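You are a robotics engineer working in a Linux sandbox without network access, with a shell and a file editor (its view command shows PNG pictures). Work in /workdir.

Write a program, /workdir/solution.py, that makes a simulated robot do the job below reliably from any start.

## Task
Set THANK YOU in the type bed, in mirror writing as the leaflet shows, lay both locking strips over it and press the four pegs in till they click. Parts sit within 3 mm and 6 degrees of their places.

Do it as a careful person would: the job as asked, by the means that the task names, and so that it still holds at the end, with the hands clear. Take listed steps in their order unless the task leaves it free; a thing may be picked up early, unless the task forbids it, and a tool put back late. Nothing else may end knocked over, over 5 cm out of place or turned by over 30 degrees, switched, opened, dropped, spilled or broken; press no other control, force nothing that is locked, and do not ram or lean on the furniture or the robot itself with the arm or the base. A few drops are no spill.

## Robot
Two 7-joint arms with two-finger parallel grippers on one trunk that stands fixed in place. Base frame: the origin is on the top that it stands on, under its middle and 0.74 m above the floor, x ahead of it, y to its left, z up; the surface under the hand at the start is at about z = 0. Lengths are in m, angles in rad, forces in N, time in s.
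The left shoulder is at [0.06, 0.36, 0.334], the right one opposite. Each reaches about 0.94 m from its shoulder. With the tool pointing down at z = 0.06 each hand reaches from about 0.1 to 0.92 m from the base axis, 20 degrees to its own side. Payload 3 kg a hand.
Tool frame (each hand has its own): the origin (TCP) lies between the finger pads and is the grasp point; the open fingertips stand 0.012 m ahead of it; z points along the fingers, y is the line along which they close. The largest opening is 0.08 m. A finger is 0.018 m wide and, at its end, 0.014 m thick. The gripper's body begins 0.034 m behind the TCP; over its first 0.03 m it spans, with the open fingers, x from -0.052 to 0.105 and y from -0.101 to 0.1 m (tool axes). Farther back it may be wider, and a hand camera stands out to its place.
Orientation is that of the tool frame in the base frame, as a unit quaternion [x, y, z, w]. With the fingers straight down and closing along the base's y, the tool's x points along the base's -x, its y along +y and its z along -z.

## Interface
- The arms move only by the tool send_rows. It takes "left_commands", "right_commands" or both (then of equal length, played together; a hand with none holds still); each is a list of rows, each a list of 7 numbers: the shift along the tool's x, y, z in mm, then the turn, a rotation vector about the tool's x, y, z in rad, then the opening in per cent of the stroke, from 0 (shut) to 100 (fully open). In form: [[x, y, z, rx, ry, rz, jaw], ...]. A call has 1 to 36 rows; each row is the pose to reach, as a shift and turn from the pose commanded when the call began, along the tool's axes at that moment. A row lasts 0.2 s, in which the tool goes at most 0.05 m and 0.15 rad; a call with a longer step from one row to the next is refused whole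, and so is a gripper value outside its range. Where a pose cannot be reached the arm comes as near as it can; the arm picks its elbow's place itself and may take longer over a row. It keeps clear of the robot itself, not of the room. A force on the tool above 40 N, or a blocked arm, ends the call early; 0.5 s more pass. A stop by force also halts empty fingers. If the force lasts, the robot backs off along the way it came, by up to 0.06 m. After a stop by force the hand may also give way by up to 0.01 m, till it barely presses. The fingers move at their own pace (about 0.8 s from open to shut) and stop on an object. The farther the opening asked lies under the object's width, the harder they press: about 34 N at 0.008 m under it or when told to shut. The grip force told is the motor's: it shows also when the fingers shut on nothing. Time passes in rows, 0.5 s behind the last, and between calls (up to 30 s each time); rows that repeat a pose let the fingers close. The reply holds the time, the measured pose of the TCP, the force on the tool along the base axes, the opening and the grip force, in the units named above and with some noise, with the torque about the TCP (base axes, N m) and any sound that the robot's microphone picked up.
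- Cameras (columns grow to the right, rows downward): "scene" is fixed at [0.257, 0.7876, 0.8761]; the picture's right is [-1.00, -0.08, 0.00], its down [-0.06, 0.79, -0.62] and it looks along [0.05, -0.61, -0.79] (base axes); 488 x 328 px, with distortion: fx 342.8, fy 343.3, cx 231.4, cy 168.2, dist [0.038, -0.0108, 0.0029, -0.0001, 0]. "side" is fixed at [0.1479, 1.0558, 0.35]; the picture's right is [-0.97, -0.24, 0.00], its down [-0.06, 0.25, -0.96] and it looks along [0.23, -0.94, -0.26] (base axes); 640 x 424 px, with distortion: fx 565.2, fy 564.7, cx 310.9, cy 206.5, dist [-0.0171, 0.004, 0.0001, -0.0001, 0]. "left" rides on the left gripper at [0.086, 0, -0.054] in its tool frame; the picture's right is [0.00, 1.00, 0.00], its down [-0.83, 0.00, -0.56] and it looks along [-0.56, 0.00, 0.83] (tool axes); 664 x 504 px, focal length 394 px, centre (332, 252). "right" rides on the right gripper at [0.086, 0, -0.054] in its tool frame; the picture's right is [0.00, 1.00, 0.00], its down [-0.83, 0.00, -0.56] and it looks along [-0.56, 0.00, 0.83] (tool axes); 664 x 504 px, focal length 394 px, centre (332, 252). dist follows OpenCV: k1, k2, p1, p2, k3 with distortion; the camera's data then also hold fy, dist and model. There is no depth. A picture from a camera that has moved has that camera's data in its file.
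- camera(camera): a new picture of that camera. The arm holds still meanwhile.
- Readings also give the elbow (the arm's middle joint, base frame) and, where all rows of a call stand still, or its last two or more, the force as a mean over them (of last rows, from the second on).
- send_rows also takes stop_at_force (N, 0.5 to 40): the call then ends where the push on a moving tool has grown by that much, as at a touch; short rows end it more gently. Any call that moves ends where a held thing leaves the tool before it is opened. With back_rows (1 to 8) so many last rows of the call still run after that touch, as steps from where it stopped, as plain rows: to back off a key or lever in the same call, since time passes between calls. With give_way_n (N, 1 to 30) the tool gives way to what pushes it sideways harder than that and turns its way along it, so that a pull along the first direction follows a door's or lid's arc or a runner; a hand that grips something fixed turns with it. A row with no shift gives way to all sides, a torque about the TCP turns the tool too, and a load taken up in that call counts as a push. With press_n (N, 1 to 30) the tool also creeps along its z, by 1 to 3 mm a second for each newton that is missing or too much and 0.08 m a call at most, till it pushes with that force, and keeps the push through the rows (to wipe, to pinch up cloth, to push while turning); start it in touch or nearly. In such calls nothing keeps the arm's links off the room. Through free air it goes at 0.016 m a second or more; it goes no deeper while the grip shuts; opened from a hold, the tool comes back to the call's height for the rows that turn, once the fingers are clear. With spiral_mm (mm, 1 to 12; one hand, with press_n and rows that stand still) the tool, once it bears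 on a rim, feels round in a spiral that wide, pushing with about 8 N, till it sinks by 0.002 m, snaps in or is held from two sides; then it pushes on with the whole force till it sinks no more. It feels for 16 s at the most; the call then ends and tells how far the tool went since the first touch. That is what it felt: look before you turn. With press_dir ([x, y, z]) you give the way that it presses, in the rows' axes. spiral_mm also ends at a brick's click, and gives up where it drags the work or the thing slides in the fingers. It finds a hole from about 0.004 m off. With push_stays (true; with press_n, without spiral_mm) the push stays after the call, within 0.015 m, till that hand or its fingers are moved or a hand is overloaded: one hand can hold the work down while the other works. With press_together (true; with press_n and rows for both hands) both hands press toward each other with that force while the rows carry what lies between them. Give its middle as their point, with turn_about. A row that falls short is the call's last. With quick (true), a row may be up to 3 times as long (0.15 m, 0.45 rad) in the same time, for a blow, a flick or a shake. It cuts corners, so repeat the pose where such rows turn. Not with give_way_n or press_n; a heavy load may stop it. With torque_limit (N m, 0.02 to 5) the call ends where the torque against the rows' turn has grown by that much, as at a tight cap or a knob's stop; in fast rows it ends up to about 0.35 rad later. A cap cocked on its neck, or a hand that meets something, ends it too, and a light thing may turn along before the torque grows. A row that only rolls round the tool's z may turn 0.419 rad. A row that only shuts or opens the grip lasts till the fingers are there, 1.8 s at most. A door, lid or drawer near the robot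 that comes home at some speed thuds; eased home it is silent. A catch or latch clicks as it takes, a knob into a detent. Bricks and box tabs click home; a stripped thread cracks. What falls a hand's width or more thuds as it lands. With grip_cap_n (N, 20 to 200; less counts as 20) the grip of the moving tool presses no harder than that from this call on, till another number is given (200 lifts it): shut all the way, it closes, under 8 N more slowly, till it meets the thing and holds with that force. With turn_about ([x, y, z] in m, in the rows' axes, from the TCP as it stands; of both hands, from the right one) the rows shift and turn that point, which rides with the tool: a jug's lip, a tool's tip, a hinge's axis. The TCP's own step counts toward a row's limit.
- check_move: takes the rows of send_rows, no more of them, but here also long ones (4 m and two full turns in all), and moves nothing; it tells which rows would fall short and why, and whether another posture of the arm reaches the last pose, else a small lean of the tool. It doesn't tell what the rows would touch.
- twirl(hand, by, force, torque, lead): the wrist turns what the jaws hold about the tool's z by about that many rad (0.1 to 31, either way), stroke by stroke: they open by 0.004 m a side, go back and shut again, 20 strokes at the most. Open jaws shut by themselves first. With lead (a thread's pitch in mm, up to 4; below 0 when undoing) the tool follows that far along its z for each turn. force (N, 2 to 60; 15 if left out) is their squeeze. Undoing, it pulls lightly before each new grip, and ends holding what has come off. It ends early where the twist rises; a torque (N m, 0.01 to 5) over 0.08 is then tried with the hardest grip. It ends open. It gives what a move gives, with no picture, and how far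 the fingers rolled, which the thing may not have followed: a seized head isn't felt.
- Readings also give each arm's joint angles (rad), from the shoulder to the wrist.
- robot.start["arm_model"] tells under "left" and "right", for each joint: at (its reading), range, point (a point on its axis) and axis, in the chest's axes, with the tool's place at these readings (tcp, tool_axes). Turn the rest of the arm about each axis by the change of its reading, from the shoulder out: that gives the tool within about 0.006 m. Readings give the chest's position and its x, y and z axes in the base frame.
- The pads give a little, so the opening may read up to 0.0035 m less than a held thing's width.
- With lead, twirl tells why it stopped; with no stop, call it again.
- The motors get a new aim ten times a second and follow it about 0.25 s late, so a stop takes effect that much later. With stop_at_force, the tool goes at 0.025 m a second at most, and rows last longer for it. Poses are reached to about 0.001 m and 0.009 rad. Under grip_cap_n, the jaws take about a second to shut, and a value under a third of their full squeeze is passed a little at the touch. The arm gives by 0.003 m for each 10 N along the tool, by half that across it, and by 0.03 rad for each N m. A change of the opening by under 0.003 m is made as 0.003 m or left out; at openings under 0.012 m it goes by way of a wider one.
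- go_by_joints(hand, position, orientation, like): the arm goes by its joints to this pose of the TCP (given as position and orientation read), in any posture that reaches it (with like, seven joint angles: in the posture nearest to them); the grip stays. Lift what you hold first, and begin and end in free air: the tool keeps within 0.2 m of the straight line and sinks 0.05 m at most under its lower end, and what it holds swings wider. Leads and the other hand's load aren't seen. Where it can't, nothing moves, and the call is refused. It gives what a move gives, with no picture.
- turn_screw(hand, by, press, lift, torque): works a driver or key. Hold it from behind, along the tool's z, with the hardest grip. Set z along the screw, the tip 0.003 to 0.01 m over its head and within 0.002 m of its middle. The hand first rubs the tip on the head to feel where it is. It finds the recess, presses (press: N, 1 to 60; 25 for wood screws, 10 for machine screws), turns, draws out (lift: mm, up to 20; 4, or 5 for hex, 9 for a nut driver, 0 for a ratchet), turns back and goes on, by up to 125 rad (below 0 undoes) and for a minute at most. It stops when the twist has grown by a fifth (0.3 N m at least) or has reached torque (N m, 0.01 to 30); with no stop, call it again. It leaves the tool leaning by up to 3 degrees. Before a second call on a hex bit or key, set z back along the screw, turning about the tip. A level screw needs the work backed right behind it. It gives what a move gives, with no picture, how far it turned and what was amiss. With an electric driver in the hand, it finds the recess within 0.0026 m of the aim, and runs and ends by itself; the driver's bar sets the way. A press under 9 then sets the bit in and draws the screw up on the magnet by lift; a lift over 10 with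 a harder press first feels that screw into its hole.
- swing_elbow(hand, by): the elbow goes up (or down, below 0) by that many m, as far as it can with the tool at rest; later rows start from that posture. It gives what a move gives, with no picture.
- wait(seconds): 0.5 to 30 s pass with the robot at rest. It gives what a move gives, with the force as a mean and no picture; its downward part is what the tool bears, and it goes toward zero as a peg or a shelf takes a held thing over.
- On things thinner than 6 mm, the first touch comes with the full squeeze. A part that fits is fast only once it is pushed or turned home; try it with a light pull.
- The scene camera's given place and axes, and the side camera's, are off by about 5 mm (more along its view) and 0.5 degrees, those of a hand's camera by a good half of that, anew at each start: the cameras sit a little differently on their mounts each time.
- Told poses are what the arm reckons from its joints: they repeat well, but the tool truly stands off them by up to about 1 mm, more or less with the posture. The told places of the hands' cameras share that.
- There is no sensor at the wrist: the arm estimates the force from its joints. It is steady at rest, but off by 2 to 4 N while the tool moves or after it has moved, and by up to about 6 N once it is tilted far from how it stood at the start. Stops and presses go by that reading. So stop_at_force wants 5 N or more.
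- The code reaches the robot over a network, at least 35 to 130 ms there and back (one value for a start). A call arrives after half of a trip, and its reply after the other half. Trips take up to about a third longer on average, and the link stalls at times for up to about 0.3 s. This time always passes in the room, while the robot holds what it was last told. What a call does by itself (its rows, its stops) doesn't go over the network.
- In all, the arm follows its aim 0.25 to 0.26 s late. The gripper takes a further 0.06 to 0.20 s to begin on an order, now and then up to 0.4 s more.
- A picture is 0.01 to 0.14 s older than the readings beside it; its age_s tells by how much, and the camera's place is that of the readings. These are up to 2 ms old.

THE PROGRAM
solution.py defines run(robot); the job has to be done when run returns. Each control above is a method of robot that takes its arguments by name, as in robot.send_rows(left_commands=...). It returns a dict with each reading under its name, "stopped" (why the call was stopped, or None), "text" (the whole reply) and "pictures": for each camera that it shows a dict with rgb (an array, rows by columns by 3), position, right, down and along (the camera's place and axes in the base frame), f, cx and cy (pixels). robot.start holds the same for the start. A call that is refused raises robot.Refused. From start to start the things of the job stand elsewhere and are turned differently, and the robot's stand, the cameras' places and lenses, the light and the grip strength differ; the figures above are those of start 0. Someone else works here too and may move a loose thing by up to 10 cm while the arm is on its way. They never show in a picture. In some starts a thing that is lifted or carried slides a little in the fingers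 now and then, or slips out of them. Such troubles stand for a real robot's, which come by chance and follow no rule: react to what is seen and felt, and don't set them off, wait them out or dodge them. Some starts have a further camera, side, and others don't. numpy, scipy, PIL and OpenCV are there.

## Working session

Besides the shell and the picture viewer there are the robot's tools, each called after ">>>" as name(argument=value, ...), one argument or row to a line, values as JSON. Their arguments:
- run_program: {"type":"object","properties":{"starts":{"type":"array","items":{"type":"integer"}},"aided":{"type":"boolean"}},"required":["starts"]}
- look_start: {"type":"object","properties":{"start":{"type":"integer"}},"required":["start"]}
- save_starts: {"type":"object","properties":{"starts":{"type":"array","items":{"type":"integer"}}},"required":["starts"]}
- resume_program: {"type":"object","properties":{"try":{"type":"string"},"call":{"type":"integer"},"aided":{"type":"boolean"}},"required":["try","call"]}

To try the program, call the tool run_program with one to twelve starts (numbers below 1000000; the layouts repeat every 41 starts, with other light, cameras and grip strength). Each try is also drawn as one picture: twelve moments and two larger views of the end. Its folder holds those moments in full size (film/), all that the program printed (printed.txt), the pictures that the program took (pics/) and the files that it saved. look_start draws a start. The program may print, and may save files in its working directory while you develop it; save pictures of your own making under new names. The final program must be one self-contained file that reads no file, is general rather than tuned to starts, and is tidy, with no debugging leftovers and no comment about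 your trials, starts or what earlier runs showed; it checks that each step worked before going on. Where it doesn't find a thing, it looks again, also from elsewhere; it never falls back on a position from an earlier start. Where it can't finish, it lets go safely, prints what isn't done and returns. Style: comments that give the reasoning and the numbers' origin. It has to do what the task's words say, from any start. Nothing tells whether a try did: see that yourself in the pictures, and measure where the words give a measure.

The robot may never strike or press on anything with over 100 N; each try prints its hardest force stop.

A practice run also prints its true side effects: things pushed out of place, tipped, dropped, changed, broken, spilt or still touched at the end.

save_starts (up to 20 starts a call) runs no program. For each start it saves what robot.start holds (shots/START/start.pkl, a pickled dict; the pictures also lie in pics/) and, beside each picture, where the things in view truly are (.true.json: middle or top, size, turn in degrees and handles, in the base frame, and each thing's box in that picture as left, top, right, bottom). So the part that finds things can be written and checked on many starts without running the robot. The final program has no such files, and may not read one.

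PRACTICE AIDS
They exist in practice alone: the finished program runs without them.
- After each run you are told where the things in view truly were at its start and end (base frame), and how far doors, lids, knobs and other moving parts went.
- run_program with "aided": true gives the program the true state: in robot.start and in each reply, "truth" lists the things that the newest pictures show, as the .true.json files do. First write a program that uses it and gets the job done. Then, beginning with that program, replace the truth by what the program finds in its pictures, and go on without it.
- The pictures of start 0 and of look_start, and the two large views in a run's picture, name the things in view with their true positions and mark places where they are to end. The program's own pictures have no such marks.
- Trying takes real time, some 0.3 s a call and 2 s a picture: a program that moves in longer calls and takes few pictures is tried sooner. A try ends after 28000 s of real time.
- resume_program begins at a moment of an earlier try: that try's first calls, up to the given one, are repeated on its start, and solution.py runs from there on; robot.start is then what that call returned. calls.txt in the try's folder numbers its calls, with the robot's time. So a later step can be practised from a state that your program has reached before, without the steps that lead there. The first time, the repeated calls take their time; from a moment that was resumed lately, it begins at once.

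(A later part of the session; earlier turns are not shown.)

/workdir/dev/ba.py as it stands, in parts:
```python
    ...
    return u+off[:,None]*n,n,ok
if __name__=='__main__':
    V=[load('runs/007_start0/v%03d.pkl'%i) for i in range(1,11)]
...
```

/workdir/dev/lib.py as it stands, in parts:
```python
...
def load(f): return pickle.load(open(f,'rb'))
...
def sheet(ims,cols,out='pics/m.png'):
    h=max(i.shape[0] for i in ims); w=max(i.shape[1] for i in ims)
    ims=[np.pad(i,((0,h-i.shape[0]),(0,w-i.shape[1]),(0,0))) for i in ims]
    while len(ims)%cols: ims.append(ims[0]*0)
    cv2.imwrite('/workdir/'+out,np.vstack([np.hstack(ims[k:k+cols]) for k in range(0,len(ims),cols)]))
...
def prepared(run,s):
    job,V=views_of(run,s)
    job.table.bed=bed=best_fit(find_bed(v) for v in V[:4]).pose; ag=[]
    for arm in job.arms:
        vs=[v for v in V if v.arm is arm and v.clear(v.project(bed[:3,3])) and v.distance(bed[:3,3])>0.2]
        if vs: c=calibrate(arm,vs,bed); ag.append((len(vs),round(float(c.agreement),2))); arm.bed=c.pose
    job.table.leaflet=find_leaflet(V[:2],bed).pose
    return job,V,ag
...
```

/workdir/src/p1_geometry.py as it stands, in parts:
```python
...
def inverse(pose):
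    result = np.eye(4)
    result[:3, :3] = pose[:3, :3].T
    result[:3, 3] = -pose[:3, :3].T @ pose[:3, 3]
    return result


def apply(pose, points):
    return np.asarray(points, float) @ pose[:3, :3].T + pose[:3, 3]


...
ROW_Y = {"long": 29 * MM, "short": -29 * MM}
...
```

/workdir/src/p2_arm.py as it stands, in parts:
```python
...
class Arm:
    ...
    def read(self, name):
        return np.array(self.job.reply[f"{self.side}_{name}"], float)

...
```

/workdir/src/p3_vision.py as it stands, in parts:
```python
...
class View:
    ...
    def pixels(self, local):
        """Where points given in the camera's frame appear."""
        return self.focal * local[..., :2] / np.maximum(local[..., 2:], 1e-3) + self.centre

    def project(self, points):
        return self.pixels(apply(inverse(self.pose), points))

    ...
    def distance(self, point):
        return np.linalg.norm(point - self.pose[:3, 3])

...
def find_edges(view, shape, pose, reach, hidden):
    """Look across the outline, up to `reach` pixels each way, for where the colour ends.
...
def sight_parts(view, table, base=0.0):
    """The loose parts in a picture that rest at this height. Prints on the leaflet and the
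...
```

```bash
cd /workdir && cat src/p3_vision.py
```

```text
# ---------------------------------------------------------------- what the things look like

def hues(rgb):
    """Log ratios red/green and green/blue: they hardly change with light and shade.
    The added 12 keeps the grain of dark pixels down."""
    logs = np.log(rgb + 12)
    return logs[..., 0] - logs[..., 1], logs[..., 1] - logs[..., 2]


# How much of each colour a pair of hues has. Wood lies between (0.1, 0.15) and (0.5, 0.6),
# letters near (1.1, 0.15), pink (0.55, -0.1), green (-0.9, 0.1), brass (0.4, 1.2), grey (0, 0).
COLOURS = {"red": (1, -0.75), "pink": (1, -1.4), "green": (-1, 0), "brass": (-0.6, 1),
           "wood": (0.7, 0.7), "grey": (-0.7, -0.7)}


def colour(rgb, name):
    if name == "dark":
        return -np.log(rgb.mean(-1) + 12)
    (first, second), weights = hues(rgb), COLOURS[name]
    return weights[0] * first + weights[1] * second


# A shape is a union of convex pieces (arrays of corners) that stands out by one colour.
Shape = namedtuple("Shape", "colour pieces")


def slab(size, heights, x=0.0, y=0.0):
    return np.array([(x + i * size[0] / 2, y + j * size[1] / 2, z)
                     for i in (-1, 1) for j in (-1, 1) for z in heights])


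def disc(radius, heights, x=0.0, y=0.0, corners=32):
    return np.array([(x + radius * np.cos(a), y + radius * np.sin(a), z)
                     for a in np.arange(corners) * 2 * np.pi / corners for z in heights])


def corners_of(box):
    return apply(box.pose, list(itertools.product(*np.outer(box.half + box.pad, (-1, 1)))))


def arc(angles, middle, height):
    return [(np.cos(a), middle + height * np.sin(a)) for a in np.radians(angles)]


# Middle lines of the mirrored letters, in half widths and half heights. E and L are spares.
LETTER_HALF, STROKE_RADIUS = np.array([6.7 * MM, 8.7 * MM]), 1.55 * MM
STROKES = {
    "T": [[(-1, 1), (1, 1)], [(0, 1), (0, -1)]],
    "H": [[(-1, -1), (-1, 1)], [(1, -1), (1, 1)], [(-1, 0), (1, 0)]],
    "A": [[(-1, -1), (0, 1), (1, -1)], [(-0.7, -0.42), (0.7, -0.42)]],
    "N": [[(-1, 1), (-1, -1), (1, 1), (1, -1)]],
    "K": [[(1, -1), (1, 1)], [(1, -0.15), (-0.9, 1)], [(0.3, 0.2), (-1, -1)]],
    "Y": [[(-1, 1), (0, 0), (1, 1)], [(0, 0), (0, -1)]],
    "O": [arc(range(0, 361, 30), 0, 1)],
    "U": [[(-1, 1), *arc(range(180, 361, 30), -0.3, 0.7), (1, 1)]],
    "E": [[(-0.85, 1), (1, 1), (1, -1), (-0.85, -1)], [(1, 0), (-0.47, 0)]],
    "L": [[(0.9, 1), (0.9, -1), (-0.8, -1)]],
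}
HALF_TURN_ALIKE = ("H", "N", "O", "long", "short")


def letter_shape(letter):
    return Shape("red", [np.vstack([disc(STROKE_RADIUS, (BODY[2], BLOCK_TOP), *LETTER_HALF * end, 12)
                                    for end in ends])
                         for line in STROKES[letter] for ends in zip(line, line[1:])])


def strip_shape(row):
    """Two rails, a bar between each two windows, and two end plates with round corners."""
    heights, end, corner = (0, STRIP_THICK), STRIP_LENGTH[row] / 2, 4 * MM
    middles, rail = [x for x, _ in pocket_places(row)], (STRIP_WIDTH - WINDOW[1]) / 2
    pieces = [slab((PITCH - WINDOW[0], STRIP_WIDTH - MM), heights, x + PITCH / 2)
              for x in middles[:-1]]
    for sign in (-1, 1):
        pieces.append(slab((2 * middles[-1] + PITCH, rail), heights, 0,
                           sign * (STRIP_WIDTH - rail) / 2))
        pieces.append(np.vstack(
            [slab((0, STRIP_WIDTH), heights, sign * (middles[-1] + WINDOW[0] / 2))]
            + [disc(corner, heights, sign * (end - corner), y * (STRIP_WIDTH / 2 - corner), 12)
               for y in (-1, 1)]))
    return Shape("green" if row == "long" else "pink", pieces)


BEVEL = 1.3 * MM
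SHAPES = {name: letter_shape(name) for name in STROKES} | {row: strip_shape(row) for row in ROW_Y}
SHAPES["peg"] = Shape("brass", [
    np.vstack([disc(HEAD_RADIUS, (0, PEG_HALF - BEVEL)), disc(HEAD_RADIUS - BEVEL, [PEG_HALF])]),
    np.vstack([disc(SHANK_RADIUS, (MM, BEVEL - PEG_HALF)),
               disc(SHANK_RADIUS - BEVEL, [-PEG_HALF])])])
BLOCK_WOOD = Shape("wood", [slab(FOOT, (0, FOOT[2])),
                            np.vstack([slab(BODY, (MM, BODY[2] - BEVEL)),
                                       slab(np.array(BODY) - 2 * BEVEL, [BODY[2]])])])
BED_SHAPES = [Shape("dark", [slab(POCKET_SIZE, [BED_TOP], *place[:2, 3])
                             for place in LETTER_PLACE.values()]),
              Shape("brass", [disc(SOCKET_RADII[1], (BED_TOP, SOCKET_TOP), *place[:2, 3])
                              for place in PEG_PLACES])]
LEAFLET_SHAPE = Shape("grey", [apply(turn("x", -LEAFLET_LEAN),
                                     slab((LEAFLET_WIDTH, 0), (0.002, 0.3)))])


# ---------------------------------------------------------------- pictures

class View:
    """A picture from a hand's camera."""

    def __init__(self, picture, arm):
        self.rgb = cv2.GaussianBlur(picture["rgb"].astype(np.float32), (0, 0), 0.7)
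        self.arm, self.tool, self.width = arm, arm.pose, arm.width
        self.focal = picture["f"]
        self.centre = np.array([picture["cx"], picture["cy"]]) - 0.5   # as an array index
        self.told = shift(*picture["position"])
        axes = np.array([picture["right"], picture["down"], picture["along"]]).T
        self.told[:3, :3] = Rotation.from_matrix(axes).as_matrix()

    @property
    def pose(self):
        return self.told @ self.arm.mount

    def pixels(self, local):
        """Where points given in the camera's frame appear."""
        return self.focal * local[..., :2] / np.maximum(local[..., 2:], 1e-3) + self.centre

    def project(self, points):
        return self.pixels(apply(inverse(self.pose), points))

    def ground(self, pixels, height):
        """The points at this height that these pixels show; far off, above the horizon."""
        pose, offsets = self.pose, (np.atleast_2d(pixels) - self.centre) / self.focal
        rays = np.c_[offsets, np.ones(len(offsets))] @ pose[:3, :3].T
        return pose[:3, 3] + rays * (height - pose[2, 3]) / np.minimum(rays[:, 2:], -0.05)

    def distance(self, point):
        return np.linalg.norm(point - self.pose[:3, 3])

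    def sample(self, image, pixels):
        return cv2.remap(image, pixels.astype(np.float32), None, cv2.INTER_LINEAR,
                         borderMode=cv2.BORDER_REPLICATE)

    def paint(self, pieces, grow=0):
        """A mask of convex pieces given in the base frame."""
        mask = np.zeros(self.rgb.shape[:2], np.uint8)
        for piece in pieces:
            hull = cv2.convexHull(np.clip(self.project(piece), -1e4, 1e4).astype(np.float32))
            cv2.fillConvexPoly(mask, np.round(hull * 16).astype(np.int32), 1, shift=4)
        return cv2.dilate(mask, np.ones((2 * grow + 1,) * 2, np.uint8)) > 0

    @cached_property
    def hidden(self):
        """The fingers and the picture's rim."""
        pad = slab((18 * MM, 15 * MM), (-5 * MM, FINGER_TIP), 0, 7 * MM)
        stem = np.vstack([slab((19 * MM, 13 * MM), [-3 * MM], 0, 9 * MM),
                          slab((24 * MM, 20 * MM), [-36 * MM], 0, 19 * MM)])
        mask = self.paint([apply(self.tool, (piece + [0, self.width / 2, 0]) * [1, sign, 1])
                           for piece in (pad, stem) for sign in (-1, 1)], grow=5)
        mask[:4] = mask[-4:] = mask[:, :4] = mask[:, -4:] = True
        return mask

    def clear(self, pixels, hidden=None):
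        """Which of these pixels are in the picture and not covered."""
        hidden = self.hidden if hidden is None else hidden
        index = np.clip(np.round(pixels), 0, np.array(hidden.shape[::-1]) - 1).astype(int)
        return ~hidden[index[..., 1], index[..., 0]]

    def blobs(self, mask, height, areas):
        """Patches of the mask whose area, if they lie at this height, is in the given range:
        their pixels and the points that those show."""
        count, labels, stats, middles = cv2.connectedComponentsWithStats(
            (mask & ~self.hidden).astype(np.uint8))
        for label in np.flatnonzero(stats[1:, cv2.CC_STAT_AREA] >= 8) + 1:
            pixel_size = self.distance(self.ground(middles[label], height)[0]) / self.focal
            if areas[0] < stats[label, cv2.CC_STAT_AREA] * pixel_size ** 2 < areas[1]:
                left, top, width, rows = stats[label, :4]
                pixels = np.argwhere(labels[top:top + rows, left:left + width] == label)
                pixels = pixels[:, ::-1] + [left, top]
                yield pixels, self.ground(pixels, height)


# ---------------------------------------------------------------- fitting outlines

def outline(view, pieces, pose):
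    """Points of a shape that lie on its outline in the picture, and the outward directions
    there. The pose is the shape's in the camera's frame."""
    points, normals, owners, sides = [], [], [], []
    for number, piece in enumerate(pieces):
        local = apply(pose, piece)
        if local[:, 2].min() < 0.02:
            continue
        pixels = view.pixels(local)
        ring = cv2.convexHull(pixels.astype(np.float32), returnPoints=False)[:, 0]
        following = np.roll(ring, -1)
        runs = pixels[following] - pixels[ring]
        lengths = np.linalg.norm(runs, axis=1) + 1e-9
        outward = runs[:, ::-1] * [1, -1] / lengths[:, None]
        ends = np.cumsum(lengths)
        marks = np.arange(0.5, ends[-1], np.clip(ends[-1] / 40, 2, 7))
        side = np.searchsorted(ends, marks)
        share = 1 - (ends[side] - marks) / lengths[side]
        points.append(piece[ring[side]] + share[:, None] * (piece[following] - piece[ring])[side])
        normals.append(outward[side])
        owners.append(np.full(len(side), number))
        sides.append((number, outward, (outward * pixels[ring]).sum(1)))
    if not points:
        return np.zeros((0, 3)), np.zeros((0, 2))
    points, normals, owners = np.vstack(points), np.vstack(normals), np.concatenate(owners)
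    beside = view.pixels(apply(pose, points)) + 1.5 * normals
    keep = np.ones(len(points), bool)
    for number, outward, levels in sides:
        keep &= (owners == number) | ((beside @ outward.T - levels).max(1) > 0)
    return points[keep], normals[keep]


def find_edges(view, shape, pose, reach, hidden):
    """Look across the outline, up to `reach` pixels each way, for where the colour ends.
    Returns the points, their directions, the edges' pixels and whether each was found."""
    points, normals = outline(view, shape.pieces, pose)
    pixels = view.pixels(apply(pose, points))
    visible = view.clear(pixels, hidden)
    points, normals, pixels = points[visible], normals[visible], pixels[visible]
    if not len(points):
        return points, normals, pixels, np.zeros(0, bool)
    steps = np.arange(-reach - 3, reach + 3.1, 0.5)
    profiles = view.sample(view.rgb, pixels[:, None] + steps[:, None] * normals[:, None])
    drops = -2 * gaussian_filter1d(colour(profiles, shape.colour), 1.6, axis=1, order=1)
    peaks = (drops >= np.roll(drops, 1, 1)) & (drops >= np.roll(drops, -1, 1))
    best = (drops * peaks * (abs(steps) <= reach) * np.exp(-0.5 * (steps / reach) ** 2)).argmax(1)
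    each = np.arange(len(points))
    found = (drops[each, best] > 0.025) & (abs(steps[best]) <= reach)
    # Log colours put a blurred edge too far to the dark side; plain values place it fairly.
    slopes = gaussian_filter1d(profiles, 1.6, axis=1, order=1)
    strength = (slopes * slopes[each, best][:, None]).sum(2)
    best = (strength * (abs(steps - steps[best, None]) <= 1)).argmax(1).clip(1, len(steps) - 2)
    before, at, after = (strength[each, best + k] for k in (-1, 0, 1))
    fraction = (0.5 * (before - after) / np.minimum(before - 2 * at + after, -1e-9)).clip(-1, 1)
    return points, normals, pixels + (steps[best] + 0.5 * fraction)[:, None] * normals, found


# agreement: the share of the visible outline that lies on an edge; seen: its length in points.
Fit = namedtuple("Fit", "pose agreement seen")


def adjust(views, shapes, placing, spread, reach, covering=()):
    """Least squares for the numbers that placing(numbers, view) turns into the thing's pose in
    the camera's frame. They start at 0 and are expected within `spread`. The search narrows
    from `reach` (m) down to 2 pixels. Returns the numbers, the agreement and the points seen."""
    spread = np.asarray(spread, float)
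    free, numbers = np.flatnonzero(spread), np.zeros(len(spread))
    hidden = [view.hidden | view.paint(covering, 3) if len(covering) else view.hidden
              for view in views]
    for share in (1, 0.6, 0.3, 0.15, 0):
        edges = []
        for view, mask in zip(views, hidden):
            pose = placing(numbers, view)
            per_metre = view.focal / np.linalg.norm(pose[:3, 3])
            width = max(2.0, round(share * reach * per_metre))
            parts = zip(*(find_edges(view, shape, pose, width, mask) for shape in shapes))
            edges.append((view, *map(np.concatenate, parts), width, per_metre))
        found = np.concatenate([edge[4] for edge in edges])
        widths, scales = (np.concatenate([np.full(len(edge[4]), edge[k]) for edge in edges])
                          for k in (5, 6))
        if found.sum() < 8:
            return numbers, 0.0, len(found)

        def misses(numbers):
            return np.concatenate([
                ((view.pixels(apply(placing(numbers, view), points)) - pixels) * normals).sum(1)
                for view, points, normals, pixels, *_ in edges])

        miss = misses(numbers)
        slopes = np.array([(misses(numbers + 1e-5 * np.eye(len(spread))[k]) - miss) / 1e-5
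                           for k in free]).T
        step = np.zeros(len(free))
        for _ in range(5):
            # Neighbouring points err alike, so each counts as if it were off by 1.5 pixels.
            weights = found / (1 + ((miss + slopes @ step) / (0.3 * widths)) ** 2) / 1.5 ** 2
            step = -np.linalg.solve(slopes.T * weights @ slopes + np.diag(spread[free] ** -2.0),
                                    slopes.T * weights @ miss + numbers[free] / spread[free] ** 2)
        numbers[free] += step
    close = abs(misses(numbers)) < np.maximum(1.0, 0.35 * MM * scales)
    return numbers, (found & close).mean(), len(found)


ON_TABLE = (0.01, 0.01, 0, 0, 0, 0.3)


def fit(views, shapes, pose, spread=ON_TABLE, reach=3 * MM, axes=None, covering=()):
    """Refine a pose. Its shifts and turns count along the given axes, or the base's."""
    frame = np.eye(4) if axes is None else axes.copy()
    frame[:3, 3] = pose[:3, 3]
    rest = inverse(frame) @ pose
    cameras = {view: inverse(view.pose) @ frame for view in views}
    twist, agreement, seen = adjust(
        views, shapes, lambda twist, view: cameras[view] @ from_twist(twist) @ rest,
        spread, reach, covering)
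    return Fit(frame @ from_twist(twist) @ rest, agreement, seen)


def best_fit(fits):
    return max(fits, key=lambda fit: fit.agreement, default=Fit(None, 0.0, 0))


def fit_bed_near(view, bed):
    """The rows of pockets have many false fits, so several starts are tried."""
    starts = ((0, 0), (-0.01, 0), (0.01, 0), (0, -0.01), (0, 0.01))
    return best_fit(fit([view], BED_SHAPES, bed @ shift(x, y), reach=8 * MM) for x, y in starts)


def calibrate(arm, views, bed):
    """The camera's mount (off by some 3 mm and 0.3 degrees) and the bed's pose, together."""
    def placing(numbers, view):
        return (inverse(view.told @ arm.mount @ from_twist(numbers[:6]))
                @ bed @ from_twist(numbers[6:]))

    def misses(numbers):
        return np.concatenate([numbers / spread] + [
            (view.pixels(apply(placing(numbers, view), sockets)) - seen).ravel() / 2
            for view, seen in sightings])

    # First so that the bed lies where each picture alone has it, then edge by edge.
    spread = np.array([4 * MM] * 3 + [0.008] * 3 + [0.01, 0.01, 0.3 * MM, 0.001, 0.001, 0.05])
    sockets = np.array([place[:3, 3] for place in PEG_PLACES])
    sightings = [(view, view.project(apply(fit_bed_near(view, bed).pose, sockets)))
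                 for view in views]
    rough = least_squares(misses, np.zeros(12), x_scale=spread, loss="soft_l1").x
    fine, agreement, seen = adjust(views, BED_SHAPES, lambda more, view: placing(rough + more, view),
                                   spread, 3 * MM)
    arm.mount = arm.mount @ from_twist((rough + fine)[:6])
    return Fit(bed @ from_twist((rough + fine)[6:]), agreement, seen)


# ---------------------------------------------------------------- finding things

def rectangle(points):
    """Pose (x along the long side) and size of the smallest rectangle round these points."""
    (x, y), size, angle = cv2.minAreaRect((points[:, :2] / MM).astype(np.float32))
    return flat(x * MM, y * MM, (angle + 90 * (size[1] > size[0])) * DEG), np.sort(size)[::-1] * MM


def find_bed(view):
    """A grey patch of the bed's size that has its pockets and sockets."""
    grey = (colour(view.rgb, "wood") < 0.1) & (colour(view.rgb, "green") < 0.35)
    grey &= view.rgb.mean(2) < 190
    grey = cv2.morphologyEx(grey.astype(np.uint8), cv2.MORPH_OPEN, np.ones((3, 3))) > 0
    fits = []
    for _, points in view.blobs(grey, BED_TOP, (0.008, 0.045)):
        pose, size = rectangle(points)
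        if (abs(size - BED_SIZE) < 0.045).all():
            fits += [fit_bed_near(view, pose @ turn("z", half)) for half in (0, np.pi)]
    return best_fit(fit for fit in fits if fit.seen > 200)


def find_leaflet(views, bed):
    """The leaflet stands beyond the bed and faces it: search for pale paper on wood."""
    along = np.linspace(-0.195, 0.195, 14)
    rim = [(x, 0, 0.009, x, -0.012, 0) for x in along]
    rim += [(s * 0.203, 0, z, s * 0.225, 0, z) for s in (-1, 1) for z in (0.02, 0.04, 0.06)]
    lean = turn("x", -LEAFLET_LEAN)
    pairs = np.stack([apply(lean, np.array(rim)[:, :3]), np.array(rim)[:, 3:]], axis=1)
    pairs[len(along):, 1] = apply(lean, pairs[len(along):, 1])
    poses = np.array([bed @ flat(x, y, yaw * DEG) for x in np.arange(-0.25, 0.251, 0.01)
                      for y in np.arange(0.14, 0.4, 0.006) for yaw in range(-12, 13, 2)])
    points = np.einsum("nij,pj->npi", poses[:, :3, :3], pairs.reshape(-1, 3)) + poses[:, None, :3, 3]
    scores = np.zeros(len(poses))
    for view in views:
        pixels = view.project(points)
        wood = view.sample(colour(view.rgb, "wood").clip(0.1, 0.3), pixels).reshape(len(poses), -1, 2)
        visible = view.clear(pixels).reshape(len(poses), -1, 2).all(2)
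        scores += ((wood[..., 1] - wood[..., 0]) * visible).sum(1)
    return fit(views, [LEAFLET_SHAPE], poses[scores.argmax()], reach=8 * MM)


def find_rack(views):
    """Four dark holes in wood, 40 mm apart, in a row."""
    for view in views:
        light = view.rgb.mean(2)
        around = cv2.medianBlur(view.rgb.astype(np.uint8), 31).astype(np.float32)
        dark = (light < 0.5 * around.mean(2)) & (colour(around, "wood") > 0.15)
        holes = np.array([points.mean(0)[:2] for _, points
                          in view.blobs(dark, RACK_SIZE[2], (20 * MM ** 2, 110 * MM ** 2))])
        for a, b in itertools.combinations(holes, 2):
            if (abs(np.linalg.norm(b - a) - 120 * MM) < 4 * MM
                    and cdist([a + (b - a) / 3, b + (a - b) / 3], holes).min(1).max() < 3 * MM):
                return flat(*(a + b) / 2, np.arctan2(*(b - a)[::-1]))
    return None


PATCH = np.stack(np.meshgrid(*[np.arange(-16, 16.1, 0.8) * MM] * 2), axis=-1)


def unit_rows(rows):
    rows = rows - rows.mean(-1, keepdims=True)
    return rows / (np.linalg.norm(rows, axis=-1, keepdims=True) + 1e-9)


@cache
def letter_templates():
    """Each letter at every 6 degrees on PATCH, centred on its ink: letters, the blocks' poses
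    on the patch, and the pictures as unit rows."""
    letters, poses, rows, grid = [], [], [], PATCH.reshape(-1, 2)
    for letter, lines in STROKES.items():
        ink = np.vstack([np.linspace(a, b, 24) for line in lines for a, b in zip(line, line[1:])])
        ink = ink * LETTER_HALF
        middle = grid[cdist(grid, ink).min(1) < STROKE_RADIUS].mean(0)
        for yaw in np.arange(0, 360, 6) * DEG:
            pose = turn("z", yaw) @ shift(*-middle)
            inked = ink @ pose[:2, :2].T + pose[:2, 3]
            letters.append(letter)
            poses.append(pose)
            rows.append((0.5 + (STROKE_RADIUS - cdist(grid, inked).min(1)) / (2 * MM)).clip(0, 1))
    return letters, poses, unit_rows(np.array(rows))


Sighting = namedtuple("Sighting", "name pose agreement distance")


def sight_blocks(view, base):
    red = colour(view.rgb, "red")
    letters, poses, templates = letter_templates()
    height = base + BLOCK_TOP - MM
    joined = cv2.morphologyEx((red > 0.27).astype(np.uint8), cv2.MORPH_CLOSE, np.ones((3, 3))) > 0
    for pixels, points in view.blobs(joined, height, (35 * MM ** 2, 330 * MM ** 2)):
        middle = points.mean(0)
        if np.linalg.norm(points - middle, axis=1).max() > 19 * MM:
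            continue
        patch = view.project(middle + np.dstack([PATCH, 0 * PATCH[..., 0]]))
        likeness = templates @ unit_rows(view.sample(red.clip(0.05, 0.7), patch).ravel())
        ranked = np.argsort(-likeness)
        rivals = [next(k for k in ranked if letters[k] == letter)
                  for letter in list(dict.fromkeys(letters[k] for k in ranked[:40]))[:2]]
        fits = [(letters[k], fit([view], [SHAPES[letters[k]]], shift(*middle[:2], base) @ poses[k],
                                 reach=1.5 * MM), likeness[k])
                for k in rivals if likeness[k] > max(0.55, likeness.max() - 0.08)]
        if fits:
            letter, found, _ = max(fits, key=lambda each: each[1].agreement + each[2])
            yield letter, found


def sight_strips(view, base):
    pink = (colour(view.rgb, "pink") > 0.25) & (hues(view.rgb)[1] < 0.08)
    for row, mask in (("long", colour(view.rgb, "green") > 0.35), ("short", pink)):
        for _, points in view.blobs(mask, base + STRIP_THICK / 2, (0.0012, 0.008)):
            pose, size = rectangle(points)
            if abs(size[0] - STRIP_LENGTH[row]) < 0.018 and abs(size[1] - STRIP_WIDTH) < 0.018:
                yield row, fit([view], [SHAPES[row]], shift(z=base) @ pose, reach=4 * MM)


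def sight_pegs(view, base):
    """A peg lies on its head's rim with its axis level, or stands on its head."""
    mask = colour(view.rgb, "brass") > 0.5
    mask = cv2.morphologyEx(mask.astype(np.uint8), cv2.MORPH_CLOSE, np.ones((3, 3))) > 0
    # The peg's outline has its middle 3.5 mm inside the head.
    rests = [turn("z", yaw) @ turn("y", np.pi / 2) @ shift(z=-3.5 * MM)
             for yaw in np.arange(0, 360, 15) * DEG] + [shift(z=3 * MM) @ turn("x", np.pi)]
    for pixels, points in view.blobs(mask, base + HEAD_RADIUS, (90 * MM ** 2, 520 * MM ** 2)):
        poses = [shift(*points.mean(0)) @ rest for rest in rests]

        def overlap(pose):
            hulls = [cv2.convexHull(view.project(apply(pose, piece)).astype(np.float32))
                     for piece in SHAPES["peg"].pieces]
            corner = pixels.min(0) - 20
            drawn = np.zeros((np.ptp(pixels, axis=0) + 41)[::-1], np.uint8)
            for hull in hulls:
                cv2.fillConvexPoly(drawn, np.round(hull - corner).astype(np.int32), 1)
            shared = drawn[tuple((pixels - corner).T[::-1])].sum()
            return shared / (drawn.sum() + len(pixels) - shared)

        yield "peg", best_fit(fit([view], [SHAPES["peg"]], pose, reach=2.5 * MM)
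                              for pose in sorted(poses, key=overlap)[-2:])


def sight_parts(view, table, base=0.0):
    """The loose parts in a picture that rest at this height. Prints on the leaflet and the
    wall are told by the line of sight, the bed's sockets by their place."""
    tall, sightings = Obstacles(table.tall_solids()), []
    sockets = np.array([(table.bed @ place)[:3, 3] for place in PEG_PLACES])
    for finder in (sight_blocks, sight_strips, sight_pegs):
        for name, found in finder(view, base):
            place = found.pose[:3, 3] + [0, 0, BLOCK_TOP * (name in STROKES)]
            line = as_spheres(np.linspace(place, view.pose[:3, 3], 80)[2:], -7 * MM)
            socket = np.linalg.norm(view.project(sockets) - view.project(place), axis=1).min()
            if tall.gap(line) > 0 and socket * view.distance(place) / view.focal > 12 * MM:
                sightings.append(Sighting(name, found.pose, found.agreement, view.distance(place)))
    return sightings
```

```bash
cd /workdir && cat src/p4_job.py; cat dev/lib.py; cat dev/build.py; cat dev/tail_save.py; cat dev/tail_collect.py; cat dev/t4.py; cat dev/truth.py
```

```text
# ---------------------------------------------------------------- the job

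class Job:
    def __init__(self, robot):
        self.robot, self.reply = robot, robot.start
        self.arms = [Arm(self, side) for side in SIDES]
        self.table = Table(stand_solids([arm.model.shoulder for arm in self.arms]))

    def call(self, control, **arguments):
        self.reply = getattr(self.robot, control)(**arguments)
        return self.reply

    def first_look(self, arm):
        """The hand goes up and toward its own shoulder, which is safe in an unknown room,
        and turns its camera on the middle of the table."""
        start = arm.model.polar(arm.pose, arm.joints)
        above = np.array([start[0], 0.34, 0.42, start[3], 0, 0])
        place = arm.model.from_polar(above)[:3, 3]
        x, y = np.array([0.4, 0.05]) - place[:2]
        slant = np.arctan2(np.hypot(x, y) + 0.07, 0.5)   # the camera is 0.07 back and 0.5 up
        aimed = arm.model.polar(tool_pose(place, np.arctan2(y, x), LOOK_DOWN - slant - 0.1))
        poses = arm.model.sweep(start, above) + arm.model.sweep(above, aimed)
        arm.follow([(pose, None) for pose in poses])

    def look_at(self, point, distance, arms=None, pitches=(34, 15, 55, 0, 70), yaws=None):
        """A picture with this point near its middle. At a pitch of 34 degrees the camera looks
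        straight down; the first pitch and yaw that give a free view are taken."""
        point = np.asarray(point, float)
        if arms is None:
            arms = sorted(self.arms, key=lambda arm: -arm.outward * point[1])
        tall = Obstacles(self.table.tall_solids())
        for pitch, arm in itertools.product(pitches, arms):
            obstacles, hand = arm.travel_obstacles(), arm.hand()
            x, y = point[:2] - arm.model.shoulder[:2]
            for yaw in yaws or np.arctan2(y, x) + DEG * np.array([0, 45, -45, 90, -90, 135, -135]):
                tool = tool_pose(point, yaw, pitch * DEG)
                # The point is aimed a little above the picture's middle, away from the fingers.
                ray = (tool @ CAMERA_IN_TOOL)[:3, :3] @ [0, -0.12, 0.993]
                tool[:3, 3] -= distance * ray + tool[:3, :3] @ CAMERA_IN_TOOL[:3, 3]
                sight = as_spheres(point - np.arange(0.05, distance, 0.02)[:, None] * ray, 0.008)
                joints = arm.model.posture(tool)
                if (joints is None or arm.gap(obstacles, hand, tool, joints) < 0.012
                        or tall.gap(sight) < 0 or not arm.route(tool, obstacles)):
                    continue
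                arm.travel(tool, keep_free=sight + [0, 0, 0, 0.04])
                return arm.look()
        return None
import glob,pickle,sys,json,time
exec(compile(''.join(open(f).read() for f in sorted(glob.glob('/workdir/src/p*.py'))),'SRC','exec'))
np.set_printoptions(precision=3,suppress=True,linewidth=170)
def load(f): return pickle.load(open(f,'rb'))
class R0:
    def __init__(s,start): s.start=load(f'/workdir/shots/{start%41}/start.pkl')
def views_of(run,start,job=None,sel=None):
    job=job or Job(R0(start)); out=[]
    for f in sorted(glob.glob(run+'/v*.pkl')):
        if sel and int(f[-7:-4]) not in sel: continue
        P=load(f); job.reply=P['read']; v=View(P,job.arms[P['cam']=='right']); v.P=P; v.f=f; out.append(v)
    return job,out
def draw(view,items,scale=1):
    im=cv2.resize(np.ascontiguousarray(view.P['rgb'][...,::-1]),None,fx=scale,fy=scale,interpolation=cv2.INTER_CUBIC)
    h=cv2.resize(view.hidden.astype(np.uint8),None,fx=scale,fy=scale,interpolation=0)
    cv2.drawContours(im,cv2.findContours(h,cv2.RETR_LIST,cv2.CHAIN_APPROX_NONE)[0],-1,(255,255,0),1)
    for shapes,pose,label in items:
        loc=inverse(view.pose)@pose
        for sh in shapes:
            p,n=outline(view,sh.pieces,loc)
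            for u in (view.pixels(apply(loc,p))+0.5)*scale-0.5: cv2.circle(im,tuple(np.round(np.clip(u,-1e4,1e4)).astype(int)),0 if scale<2 else 1,(255,0,0),-1)
        u=np.clip((view.project(pose[:3,3])*scale),-1e4,1e4).astype(int)
        if label: cv2.putText(im,label,(u[0]+10,u[1]+22),0,0.45,(255,0,0),1)
    return im
def sheet(ims,cols,out='pics/m.png'):
    h=max(i.shape[0] for i in ims); w=max(i.shape[1] for i in ims)
    ims=[np.pad(i,((0,h-i.shape[0]),(0,w-i.shape[1]),(0,0))) for i in ims]
    while len(ims)%cols: ims.append(ims[0]*0)
    cv2.imwrite('/workdir/'+out,np.vstack([np.hstack(ims[k:k+cols]) for k in range(0,len(ims),cols)]))
def short(n): return n[7].upper() if 'block' in n else n.split()[0] if 'strip' in n else 'peg' if 'peg' in n else n
def prepared(run,s):
    job,V=views_of(run,s)
    job.table.bed=bed=best_fit(find_bed(v) for v in V[:4]).pose; ag=[]
    for arm in job.arms:
        vs=[v for v in V if v.arm is arm and v.clear(v.project(bed[:3,3])) and v.distance(bed[:3,3])>0.2]
        if vs: c=calibrate(arm,vs,bed); ag.append((len(vs),round(float(c.agreement),2))); arm.bed=c.pose
    job.table.leaflet=find_leaflet(V[:2],bed).pose
    return job,V,ag
def compare(v,S):
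    """rows: name, status, errors"""
    out=[]; used=set()
    for t in v.P['truth']:
        n=short(t['name'])
        if n not in SHAPES: continue
        c=np.array(t['centre']); top=c+[0,0,0.018*(n in STROKES)]
        mid=lambda s:apply(s.pose,[0,0,0])[:2]
        near=[k for k,s in enumerate(S) if np.linalg.norm(mid(s)-c[:2])<0.015]
        if not near:
            L=t['size'][0]/2 if n in ROW_Y else 0.012; a=t['yaw']*DEG
            pts=[top+L*np.array([np.cos(a),np.sin(a),0])*k+0.013*j*np.array([-np.sin(a),np.cos(a),0]) for k in(-1,0,1) for j in(-1,1)]
            if v.clear(v.project(pts)).all(): out.append((n,'MISS',round(v.distance(c),2),0,0,0,c))
            continue
        s=S[near[0]]; used.add(near[0])
        if n=='peg': z=s.pose[:3,2]; dy=wrap(2*(np.arctan2(z[1],z[0])-t['yaw']*DEG))/2
        else:
            dy=wrap(heading(s.pose)-t['yaw']*DEG)
            if n in HALF_TURN_ALIKE: dy=wrap(2*dy)/2
        out.append((n,'ok' if s.name==n else 'WRONG '+s.name,round(s.distance,2),round(float(s.agreement),2),round(float(np.linalg.norm(mid(s)-c[:2])*1000),1),round(float(dy/DEG),1),c))
    for k,s in enumerate(S):
        if k not in used: out.append((s.name,'FALSE',round(s.distance,2),round(float(s.agreement),2),0,0,s.pose[:3,3]))
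    return out
import sys,glob
# build.py [tail ...]
src=''.join(open(f).read() for f in sorted(glob.glob('/workdir/src/p*.py')))
for t in sys.argv[1:]: src+='\n\n'+open(t).read()
open('/workdir/solution.py','w').write(src)
import pickle, time
_look = Arm.look
_count = [0]
TAG = ['']
def look(self):
    r = self.job.robot.camera(camera=self.side)
    P = dict(r["pictures"][self.side]); P['read'] = {k: v for k, v in self.job.reply.items() if k not in ('pictures', 'truth', 'text', 'arm_model')}
    P['truth'] = r.get('truth'); P['cam'] = self.side; P['tag'] = TAG[0]; P['mount'] = self.mount.copy()
    self.job.truth = r.get('truth')
    _count[0] += 1
    pickle.dump(P, open('v%03d.pkl' % _count[0], 'wb'))
    return View(r["pictures"][self.side], self)
Arm.look = look
def run(robot):
    job = Job(robot); known = {}
    def note(truth):
        for t in truth or []:
            known[(t['name'], tuple(t['centre']) if 'peg' in t['name'] else 0)] = t
            if t['name'] == 'leaflet':
                job.table.leaflet = flat(*t['centre'][:2], t['yaw'] * DEG) @ shift(y=-0.0965)
    note(robot.start['truth'])
    for arm in job.arms: job.first_look(arm)
    TAG[0] = 'first'
    for arm in job.arms: arm.look(); note(job.truth)
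    TAG[0] = 'survey'
    for p in [(0.15, 0.15), (0.4, 0.15), (0.38, 0.47), (0.15, -0.15), (0.4, -0.15), (0.38, -0.45)]:
        t = time.time()
        v = job.look_at((*p, 0), 0.38); note(job.truth)
        print(p, v and (v.arm.side, np.degrees(tool_angles(v.tool)).round(), v.arm.joints), job.reply['time_s'], round(time.time() - t, 1))
    pickle.dump(known, open('known.pkl', 'wb'))
    rnd = np.random.default_rng(int(abs(robot.start['left_position'][0]) * 1e4))
    L = list(known.values()); pick = lambda w, n: [c[i] for c in [[t for t in L if w in t['name']]] for i in rnd.permutation(len(c))[:n]]
    for t in sorted(pick('block', 3) + pick('peg', 2) + pick('strip', 1), key=lambda t: t['centre'][1]):
        TAG[0] = 'hover ' + t['name']
        done = False
        for arm in sorted(job.arms, key=lambda a: -a.outward * t['centre'][1]):
            for k in rnd.permutation(4 if 'block' in t['name'] else 2):
                yaw = t['yaw'] * DEG + (k * np.pi / 2 if 'block' in t['name'] else k * np.pi)
                goal = tool_pose((*t['centre'][:2], 0.08 if 'block' in t['name'] else 0.066), yaw)
                q = arm.model.posture(goal)
                if q is None or arm.gap(arm.travel_obstacles(), arm.hand(), goal, q) < 0.01: continue
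                arm.opening = 0.08
                try:
                    arm.travel(goal)
                except Setback as e:
                    print('SETBACK', e); continue
                arm.look(); done = True; print(t['name'], arm.side, arm.joints, job.reply['time_s']); break
            if done: break
exec(open('dev/lib.py').read())
ALL=[]
for run,s in [('runs/009_start1',1)]+[(f'runs/010_start{s}',s) for s in (19,2,3,5,6,9,12,21)]:
    job,V,ag=prepared(run,s); t=time.time()
    for v in V:
        for r in compare(v,sight_parts(v,job.table)): ALL.append((*r,v.f))
    print(s,ag,round((time.time()-t)/len(V),2))
pickle.dump(ALL,open('/tmp/all.pkl','wb'))
for kind,f in (('block',lambda n:n in STROKES),('strip',lambda n:n in ROW_Y),('peg',lambda n:n=='peg')):
    for lo,hi in((0,.2),(.2,.42),(.42,.52),(.52,2)):
        A=[r for r in ALL if f(r[0]) and lo<=r[2]<hi]; ok=np.array([r[3:6] for r in A if r[1]=='ok']).reshape(-1,3)
        print(kind,lo,hi,'ok',len(ok),'miss',sum(r[1]=='MISS' for r in A),'wrong',[(r[0],r[1][6:],r[3]) for r in A if r[1][0]=='W'][:8],'false',[r[3] for r in A if r[1]=='FALSE'][:12])
        if len(ok): print('     agree',np.percentile(ok[:,0],[0,10,50]),'err',np.percentile(ok[:,1],[50,90,100]),'yaw',np.percentile(abs(ok[:,2]),[50,90,100]))
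import json,glob,numpy as np
def things(s):
    T={}
    for f in glob.glob(f'/workdir/shots/{s}/pics/*.true.json'):
        for t in json.load(open(f))['things']:
            T[(t['name'],tuple(t.get('centre',t.get('top',[]))))]=t
    return list(T.values())
```

View /workdir/start0/pics/000_scene.png

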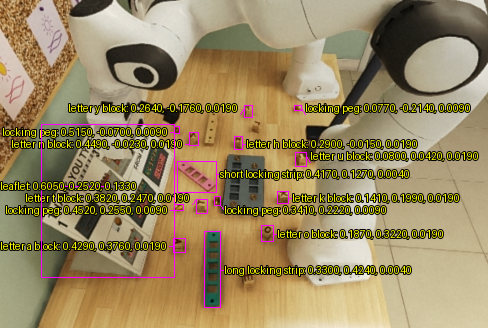

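```bash
cd /workdir && python dev/t4.py; python - <<'E'
import pickle
A=pickle.load(open('/tmp/all.pkl','rb'))
for r in A:
    if r[2]<0.2 and r[1]!='MISS' and r[3]<0.55: print(r[:6], r[7])
E
cat dev/tail_x.py; ls runs; ls runs/008_start0
```

```text
1 [(4, 0.93)] 0.1
19 [(1, 0.95), (1, 0.91)] 0.17
2 [(3, 0.92), (3, 0.91)] 0.08
3 [(3, 0.93), (2, 0.9)] 0.08
5 [(3, 0.9), (2, 0.9)] 0.07
6 [(3, 0.94), (5, 0.91)] 0.07
9 [(3, 0.94), (3, 0.89)] 0.08
12 [(3, 0.93), (2, 0.91)] 0.07
21 [(3, 0.93), (3, 0.9)] 0.09
block 0 0.2 ok 41 miss 0 wrong [('N', 'K', 0.62), ('U', 'L', 0.32)] false []
     agree [0.18 0.52 0.67] err [1.5 2.9 3.6] yaw [  0.2   0.8 176.2]
block 0.2 0.42 ok 122 miss 0 wrong [('Y', 'A', 0.51), ('U', 'T', 0.35), ('A', 'L', 0.52), ('Y', 'T', 0.43), ('T', 'L', 0.2), ('H', 'Y', 0.47), ('Y', 'K', 0.42), ('T', 'A', 0.56)] false [0.98, 0.98]
     agree [0.81 0.9  0.96] err [1.4 2.7 5. ] yaw [0.3 0.9 3.4]
block 0.42 0.52 ok 68 miss 5 wrong [('K', 'Y', 0.59), ('N', 'K', 0.26), ('T', 'Y', 0.0)] false [1.0, 0.72, 0.95, 1.0]
     agree [0.77 0.88 0.95] err [1.4  3.16 5.  ] yaw [0.5  1.82 5.  ]
block 0.52 2 ok 35 miss 54 wrong [('A', 'T', 0.47), ('A', 'Y', 0.52), ('H', 'T', 0.86), ('U', 'L', 0.84), ('A', 'T', 0.68), ('L', 'T', 0.55), ('A', 'T', 0.64), ('N', 'A', 0.59)] false [0.5, 0.41, 1.0, 1.0, 0.44, 0.5, 0.44, 0.97]
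     agree [0.76  0.874 0.95 ] err [2.1  3.58 5.5 ] yaw [0.9  4.12 6.7 ]
strip 0 0.2 ok 8 miss 0 wrong [] false []
     agree [0.38  0.429 0.51 ] err [ 9.05 11.87 12.5 ] yaw [0.35 0.53 0.6 ]
strip 0.2 0.42 ok 19 miss 0 wrong [] false []
     agree [0.51 0.74 0.9 ] err [1.9  2.68 8.2 ] yaw [0.4  0.54 0.7 ]
strip 0.42 0.52 ok 15 miss 1 wrong [] false []
     agree [0.53  0.588 0.75 ] err [ 2.2  6.8 12.9] yaw [0.4  0.56 0.6 ]
strip 0.52 2 ok 27 miss 1 wrong [] false [0.13]
     agree [0.68 0.8  0.87] err [2.1  3.58 6.1 ] yaw [0.3  0.54 0.9 ]
peg 0 0.2 ok 25 miss 0 wrong [] false [0.3, 0.17, 0.0, 0.0]
     agree [0.    0.382 0.78 ] err [1.6  3.76 7.6 ] yaw [ 0.5   5.18 61.  ]
peg 0.2 0.42 ok 46 miss 0 wrong [] false [0.24, 0.2, 0.0, 0.24, 0.39, 0.27, 0.29, 0.0, 0.0, 0.0]
     agree [0.    0.645 0.825] err [1.6 4.6 8.1] yaw [ 0.9   4.55 86.  ]
peg 0.42 0.52 ok 39 miss 8 wrong [] false [0.0, 0.0, 0.41, 0.36, 0.5, 0.4, 0.42, 0.0, 0.39, 0.0, 0.39, 0.45]
     agree [0.   0.   0.78] err [ 1.9   6.32 12.1 ] yaw [ 1.5 85.7 89.4]
peg 0.52 2 ok 51 miss 2 wrong [] false [0.61, 0.0, 0.32, 0.0, 0.0, 0.5, 0.33, 0.21, 0.3, 0.0, 0.35, 0.54]
     agree [0.   0.5  0.88] err [ 2.   7.9 12.9] yaw [ 4.  49.  79.4]
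('U', 'ok', np.float64(0.14), 0.52, 1.4, -1.9) runs/009_start1/v008.pkl
('T', 'ok', np.float64(0.11), 0.18, 0.3, -176.2) runs/009_start1/v011.pkl
('O', 'ok', np.float64(0.15), 0.45, 0.8, -6.0) runs/009_start1/v011.pkl
('long', 'ok', np.float64(0.16), 0.52, 9.1, -0.3) runs/009_start1/v012.pkl
('peg', 'ok', np.float64(0.13), 0.27, 7.6, -40.8) runs/010_start2/v012.pkl
('long', 'ok', np.float64(0.15), 0.51, 9.0, -0.4) runs/010_start2/v013.pkl
('peg', 'ok', np.float64(0.13), 0.0, 3.2, 61.0) runs/010_start3/v010.pkl
('peg', 'FALSE', np.float64(0.19), 0.3, 0, 0) runs/010_start3/v012.pkl
('long', 'ok', np.float64(0.16), 0.51, 11.6, -0.2) runs/010_start3/v014.pkl
('long', 'ok', np.float64(0.14), 0.5, 9.3, 0.3) runs/010_start5/v013.pkl
('U', 'WRONG L', np.float64(0.13), 0.32, 1.5, -7.6) runs/010_start6/v009.pkl
('Y', 'ok', np.float64(0.18), 0.52, 2.1, -0.8) runs/010_start6/v011.pkl
('A', 'ok', np.float64(0.13), 0.54, 1.9, 0.4) runs/010_start6/v014.pkl
('U', 'ok', np.float64(0.18), 0.54, 3.1, -0.1) runs/010_start9/v009.pkl
('peg', 'FALSE', np.float64(0.16), 0.17, 0, 0) runs/010_start9/v009.pkl
('peg', 'FALSE', np.float64(0.16), 0.0, 0, 0) runs/010_start9/v010.pkl
('peg', 'ok', np.float64(0.13), 0.0, 1.8, -7.3) runs/010_start9/v012.pkl
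('long', 'ok', np.float64(0.15), 0.38, 8.7, -0.5) runs/010_start9/v014.pkl
('O', 'ok', np.float64(0.13), 0.48, 1.5, 0.4) runs/010_start12/v011.pkl
('peg', 'FALSE', np.float64(0.15), 0.0, 0, 0) runs/010_start12/v011.pkl
('O', 'ok', np.float64(0.17), 0.54, 0.9, -1.0) runs/010_start12/v012.pkl
('T', 'ok', np.float64(0.12), 0.54, 2.7, 0.5) runs/010_start12/v013.pkl
('long', 'ok', np.float64(0.15), 0.45, 12.5, -0.4) runs/010_start21/v010.pkl
def run(robot):
    job = Job(robot); L, R = job.arms
    job.table.leaflet = flat(0.603, -0.038, -90 * DEG) @ shift(y=-0.0965)
    for arm in job.arms: job.first_look(arm)
    L.travel(tool_pose((0.45, 0.4, 0.6), -0.3, -75 * DEG)); L.look()
    L.travel(tool_pose((0.35, 0.5, 0.6), -1.2, -85 * DEG)); L.look()
    L.travel(L.model.from_polar([1.2, 0.33, 0.42, 0, 0, 0]))
    R.travel(tool_pose((0.33, 0.1, 0.2), 1.0))
    f = open('log.txt', 'w')
    stand = Obstacles(job.table.stand)
    def probe(a, b):
        poses = between(R.pose, a, 0.2, 0.6) + [a @ from_twist(to_twist(inverse(a) @ b) * k / 28) for k in range(1, 29)]
        o = inverse(R.pose)
        rows = [[*map(float, to_twist(o @ p) * [1e3, 1e3, 1e3, 1, 1, 1]), 50.0] for p in poses]
        r = robot.check_move(right_commands=rows)
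        print(a[:3, 3], b[:3, 3], np.degrees(tool_angles(b)).round(), len(poses) - 28, {k: v for k, v in r.items() if k not in ('text', 'truth', 'pictures')}, file=f)
        print('   gaps', [int(1000 * stand.gap(moved_spheres(p, hand_spheres(0.04)))) for p in poses[-28:]], file=f)
    for yaw in (0, 0.8, 1.57, 2.4, 3.1):
        probe(tool_pose((0.33, 0.3, 0.04), yaw), tool_pose((0.13, 0.36, 0.04), yaw))
        probe(tool_pose((0.2, 0.1, 0.04), yaw), tool_pose((0.1, 0.28, 0.04), yaw))
        probe(tool_pose((0.25, 0.03, 0.04), yaw), tool_pose((0.05, 0.03, 0.04), yaw))
002_start1
005_start0
006_start0
007_start0
008_start0
009_start1
009_start19
010_start12
010_start19
010_start2
010_start21
010_start3
010_start5
010_start6
010_start9
011_start21
calls.txt
film
film.png
pics
printed.txt
solution.py
v001.pkl
v002.pkl
v003.pkl
v004.pkl
v005.pkl
v006.pkl
v007.pkl
v008.pkl
v009.pkl
```

```bash
cd /workdir && cat > dev/t5.py <<'E'
exec(open('dev/lib.py').read())
def crop(v,items,centre,size=0.03,out=300):
    c=v.project(centre); r=size*v.focal/v.distance(centre); sc=out/(2*r)
    M=np.array([[sc,0,-(c[0]-r)*sc],[0,sc,-(c[1]-r)*sc]])
    im=cv2.warpAffine(np.ascontiguousarray(v.P['rgb'][...,::-1]),M,(out,out),flags=cv2.INTER_CUBIC)
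    for shapes,pose,label in items:
        loc=inverse(v.pose)@pose
        for sh in shapes:
            p,n,e,f=find_edges(v,sh,loc,2,v.hidden)
            u=v.pixels(apply(loc,p)); miss=abs(((u-e)*n).sum(1))
            for a,m,ff in zip(u@M[:,:2].T+M[:,2],miss,f): cv2.circle(im,tuple(np.round(a).astype(int)),1,(255,0,0) if ff and m<max(1,0.35e-3*v.focal/v.distance(centre)) else (0,255,255),-1)
        cv2.putText(im,label,(3,14),0,0.5,(255,255,255),1)
    return im
if __name__=='__main__':
  ims=[]
  for run,s,ks in [('runs/009_start1',1,(8,11,12)),('runs/010_start6',6,(9,14)),('runs/010_start12',12,(11,13)),('runs/010_start3',3,(10,12)),('runs/010_start2',2,(12,))]:
    job,V,ag=prepared(run,s)
    for k in ks:
        v=V[k-1]
        for x in sight_parts(v,job.table):
            if x.distance<0.2 and x.name not in ROW_Y: ims.append(crop(v,[([SHAPES[x.name]],x.pose,f'{s}/{k} {x.name} {x.agreement:.2f}')],apply(x.pose,[0,0,0.03*(x.name in STROKES)]),0.024))
  sheet(ims[:20],5)
E
python dev/t5.py
```

```text
(no output)
```

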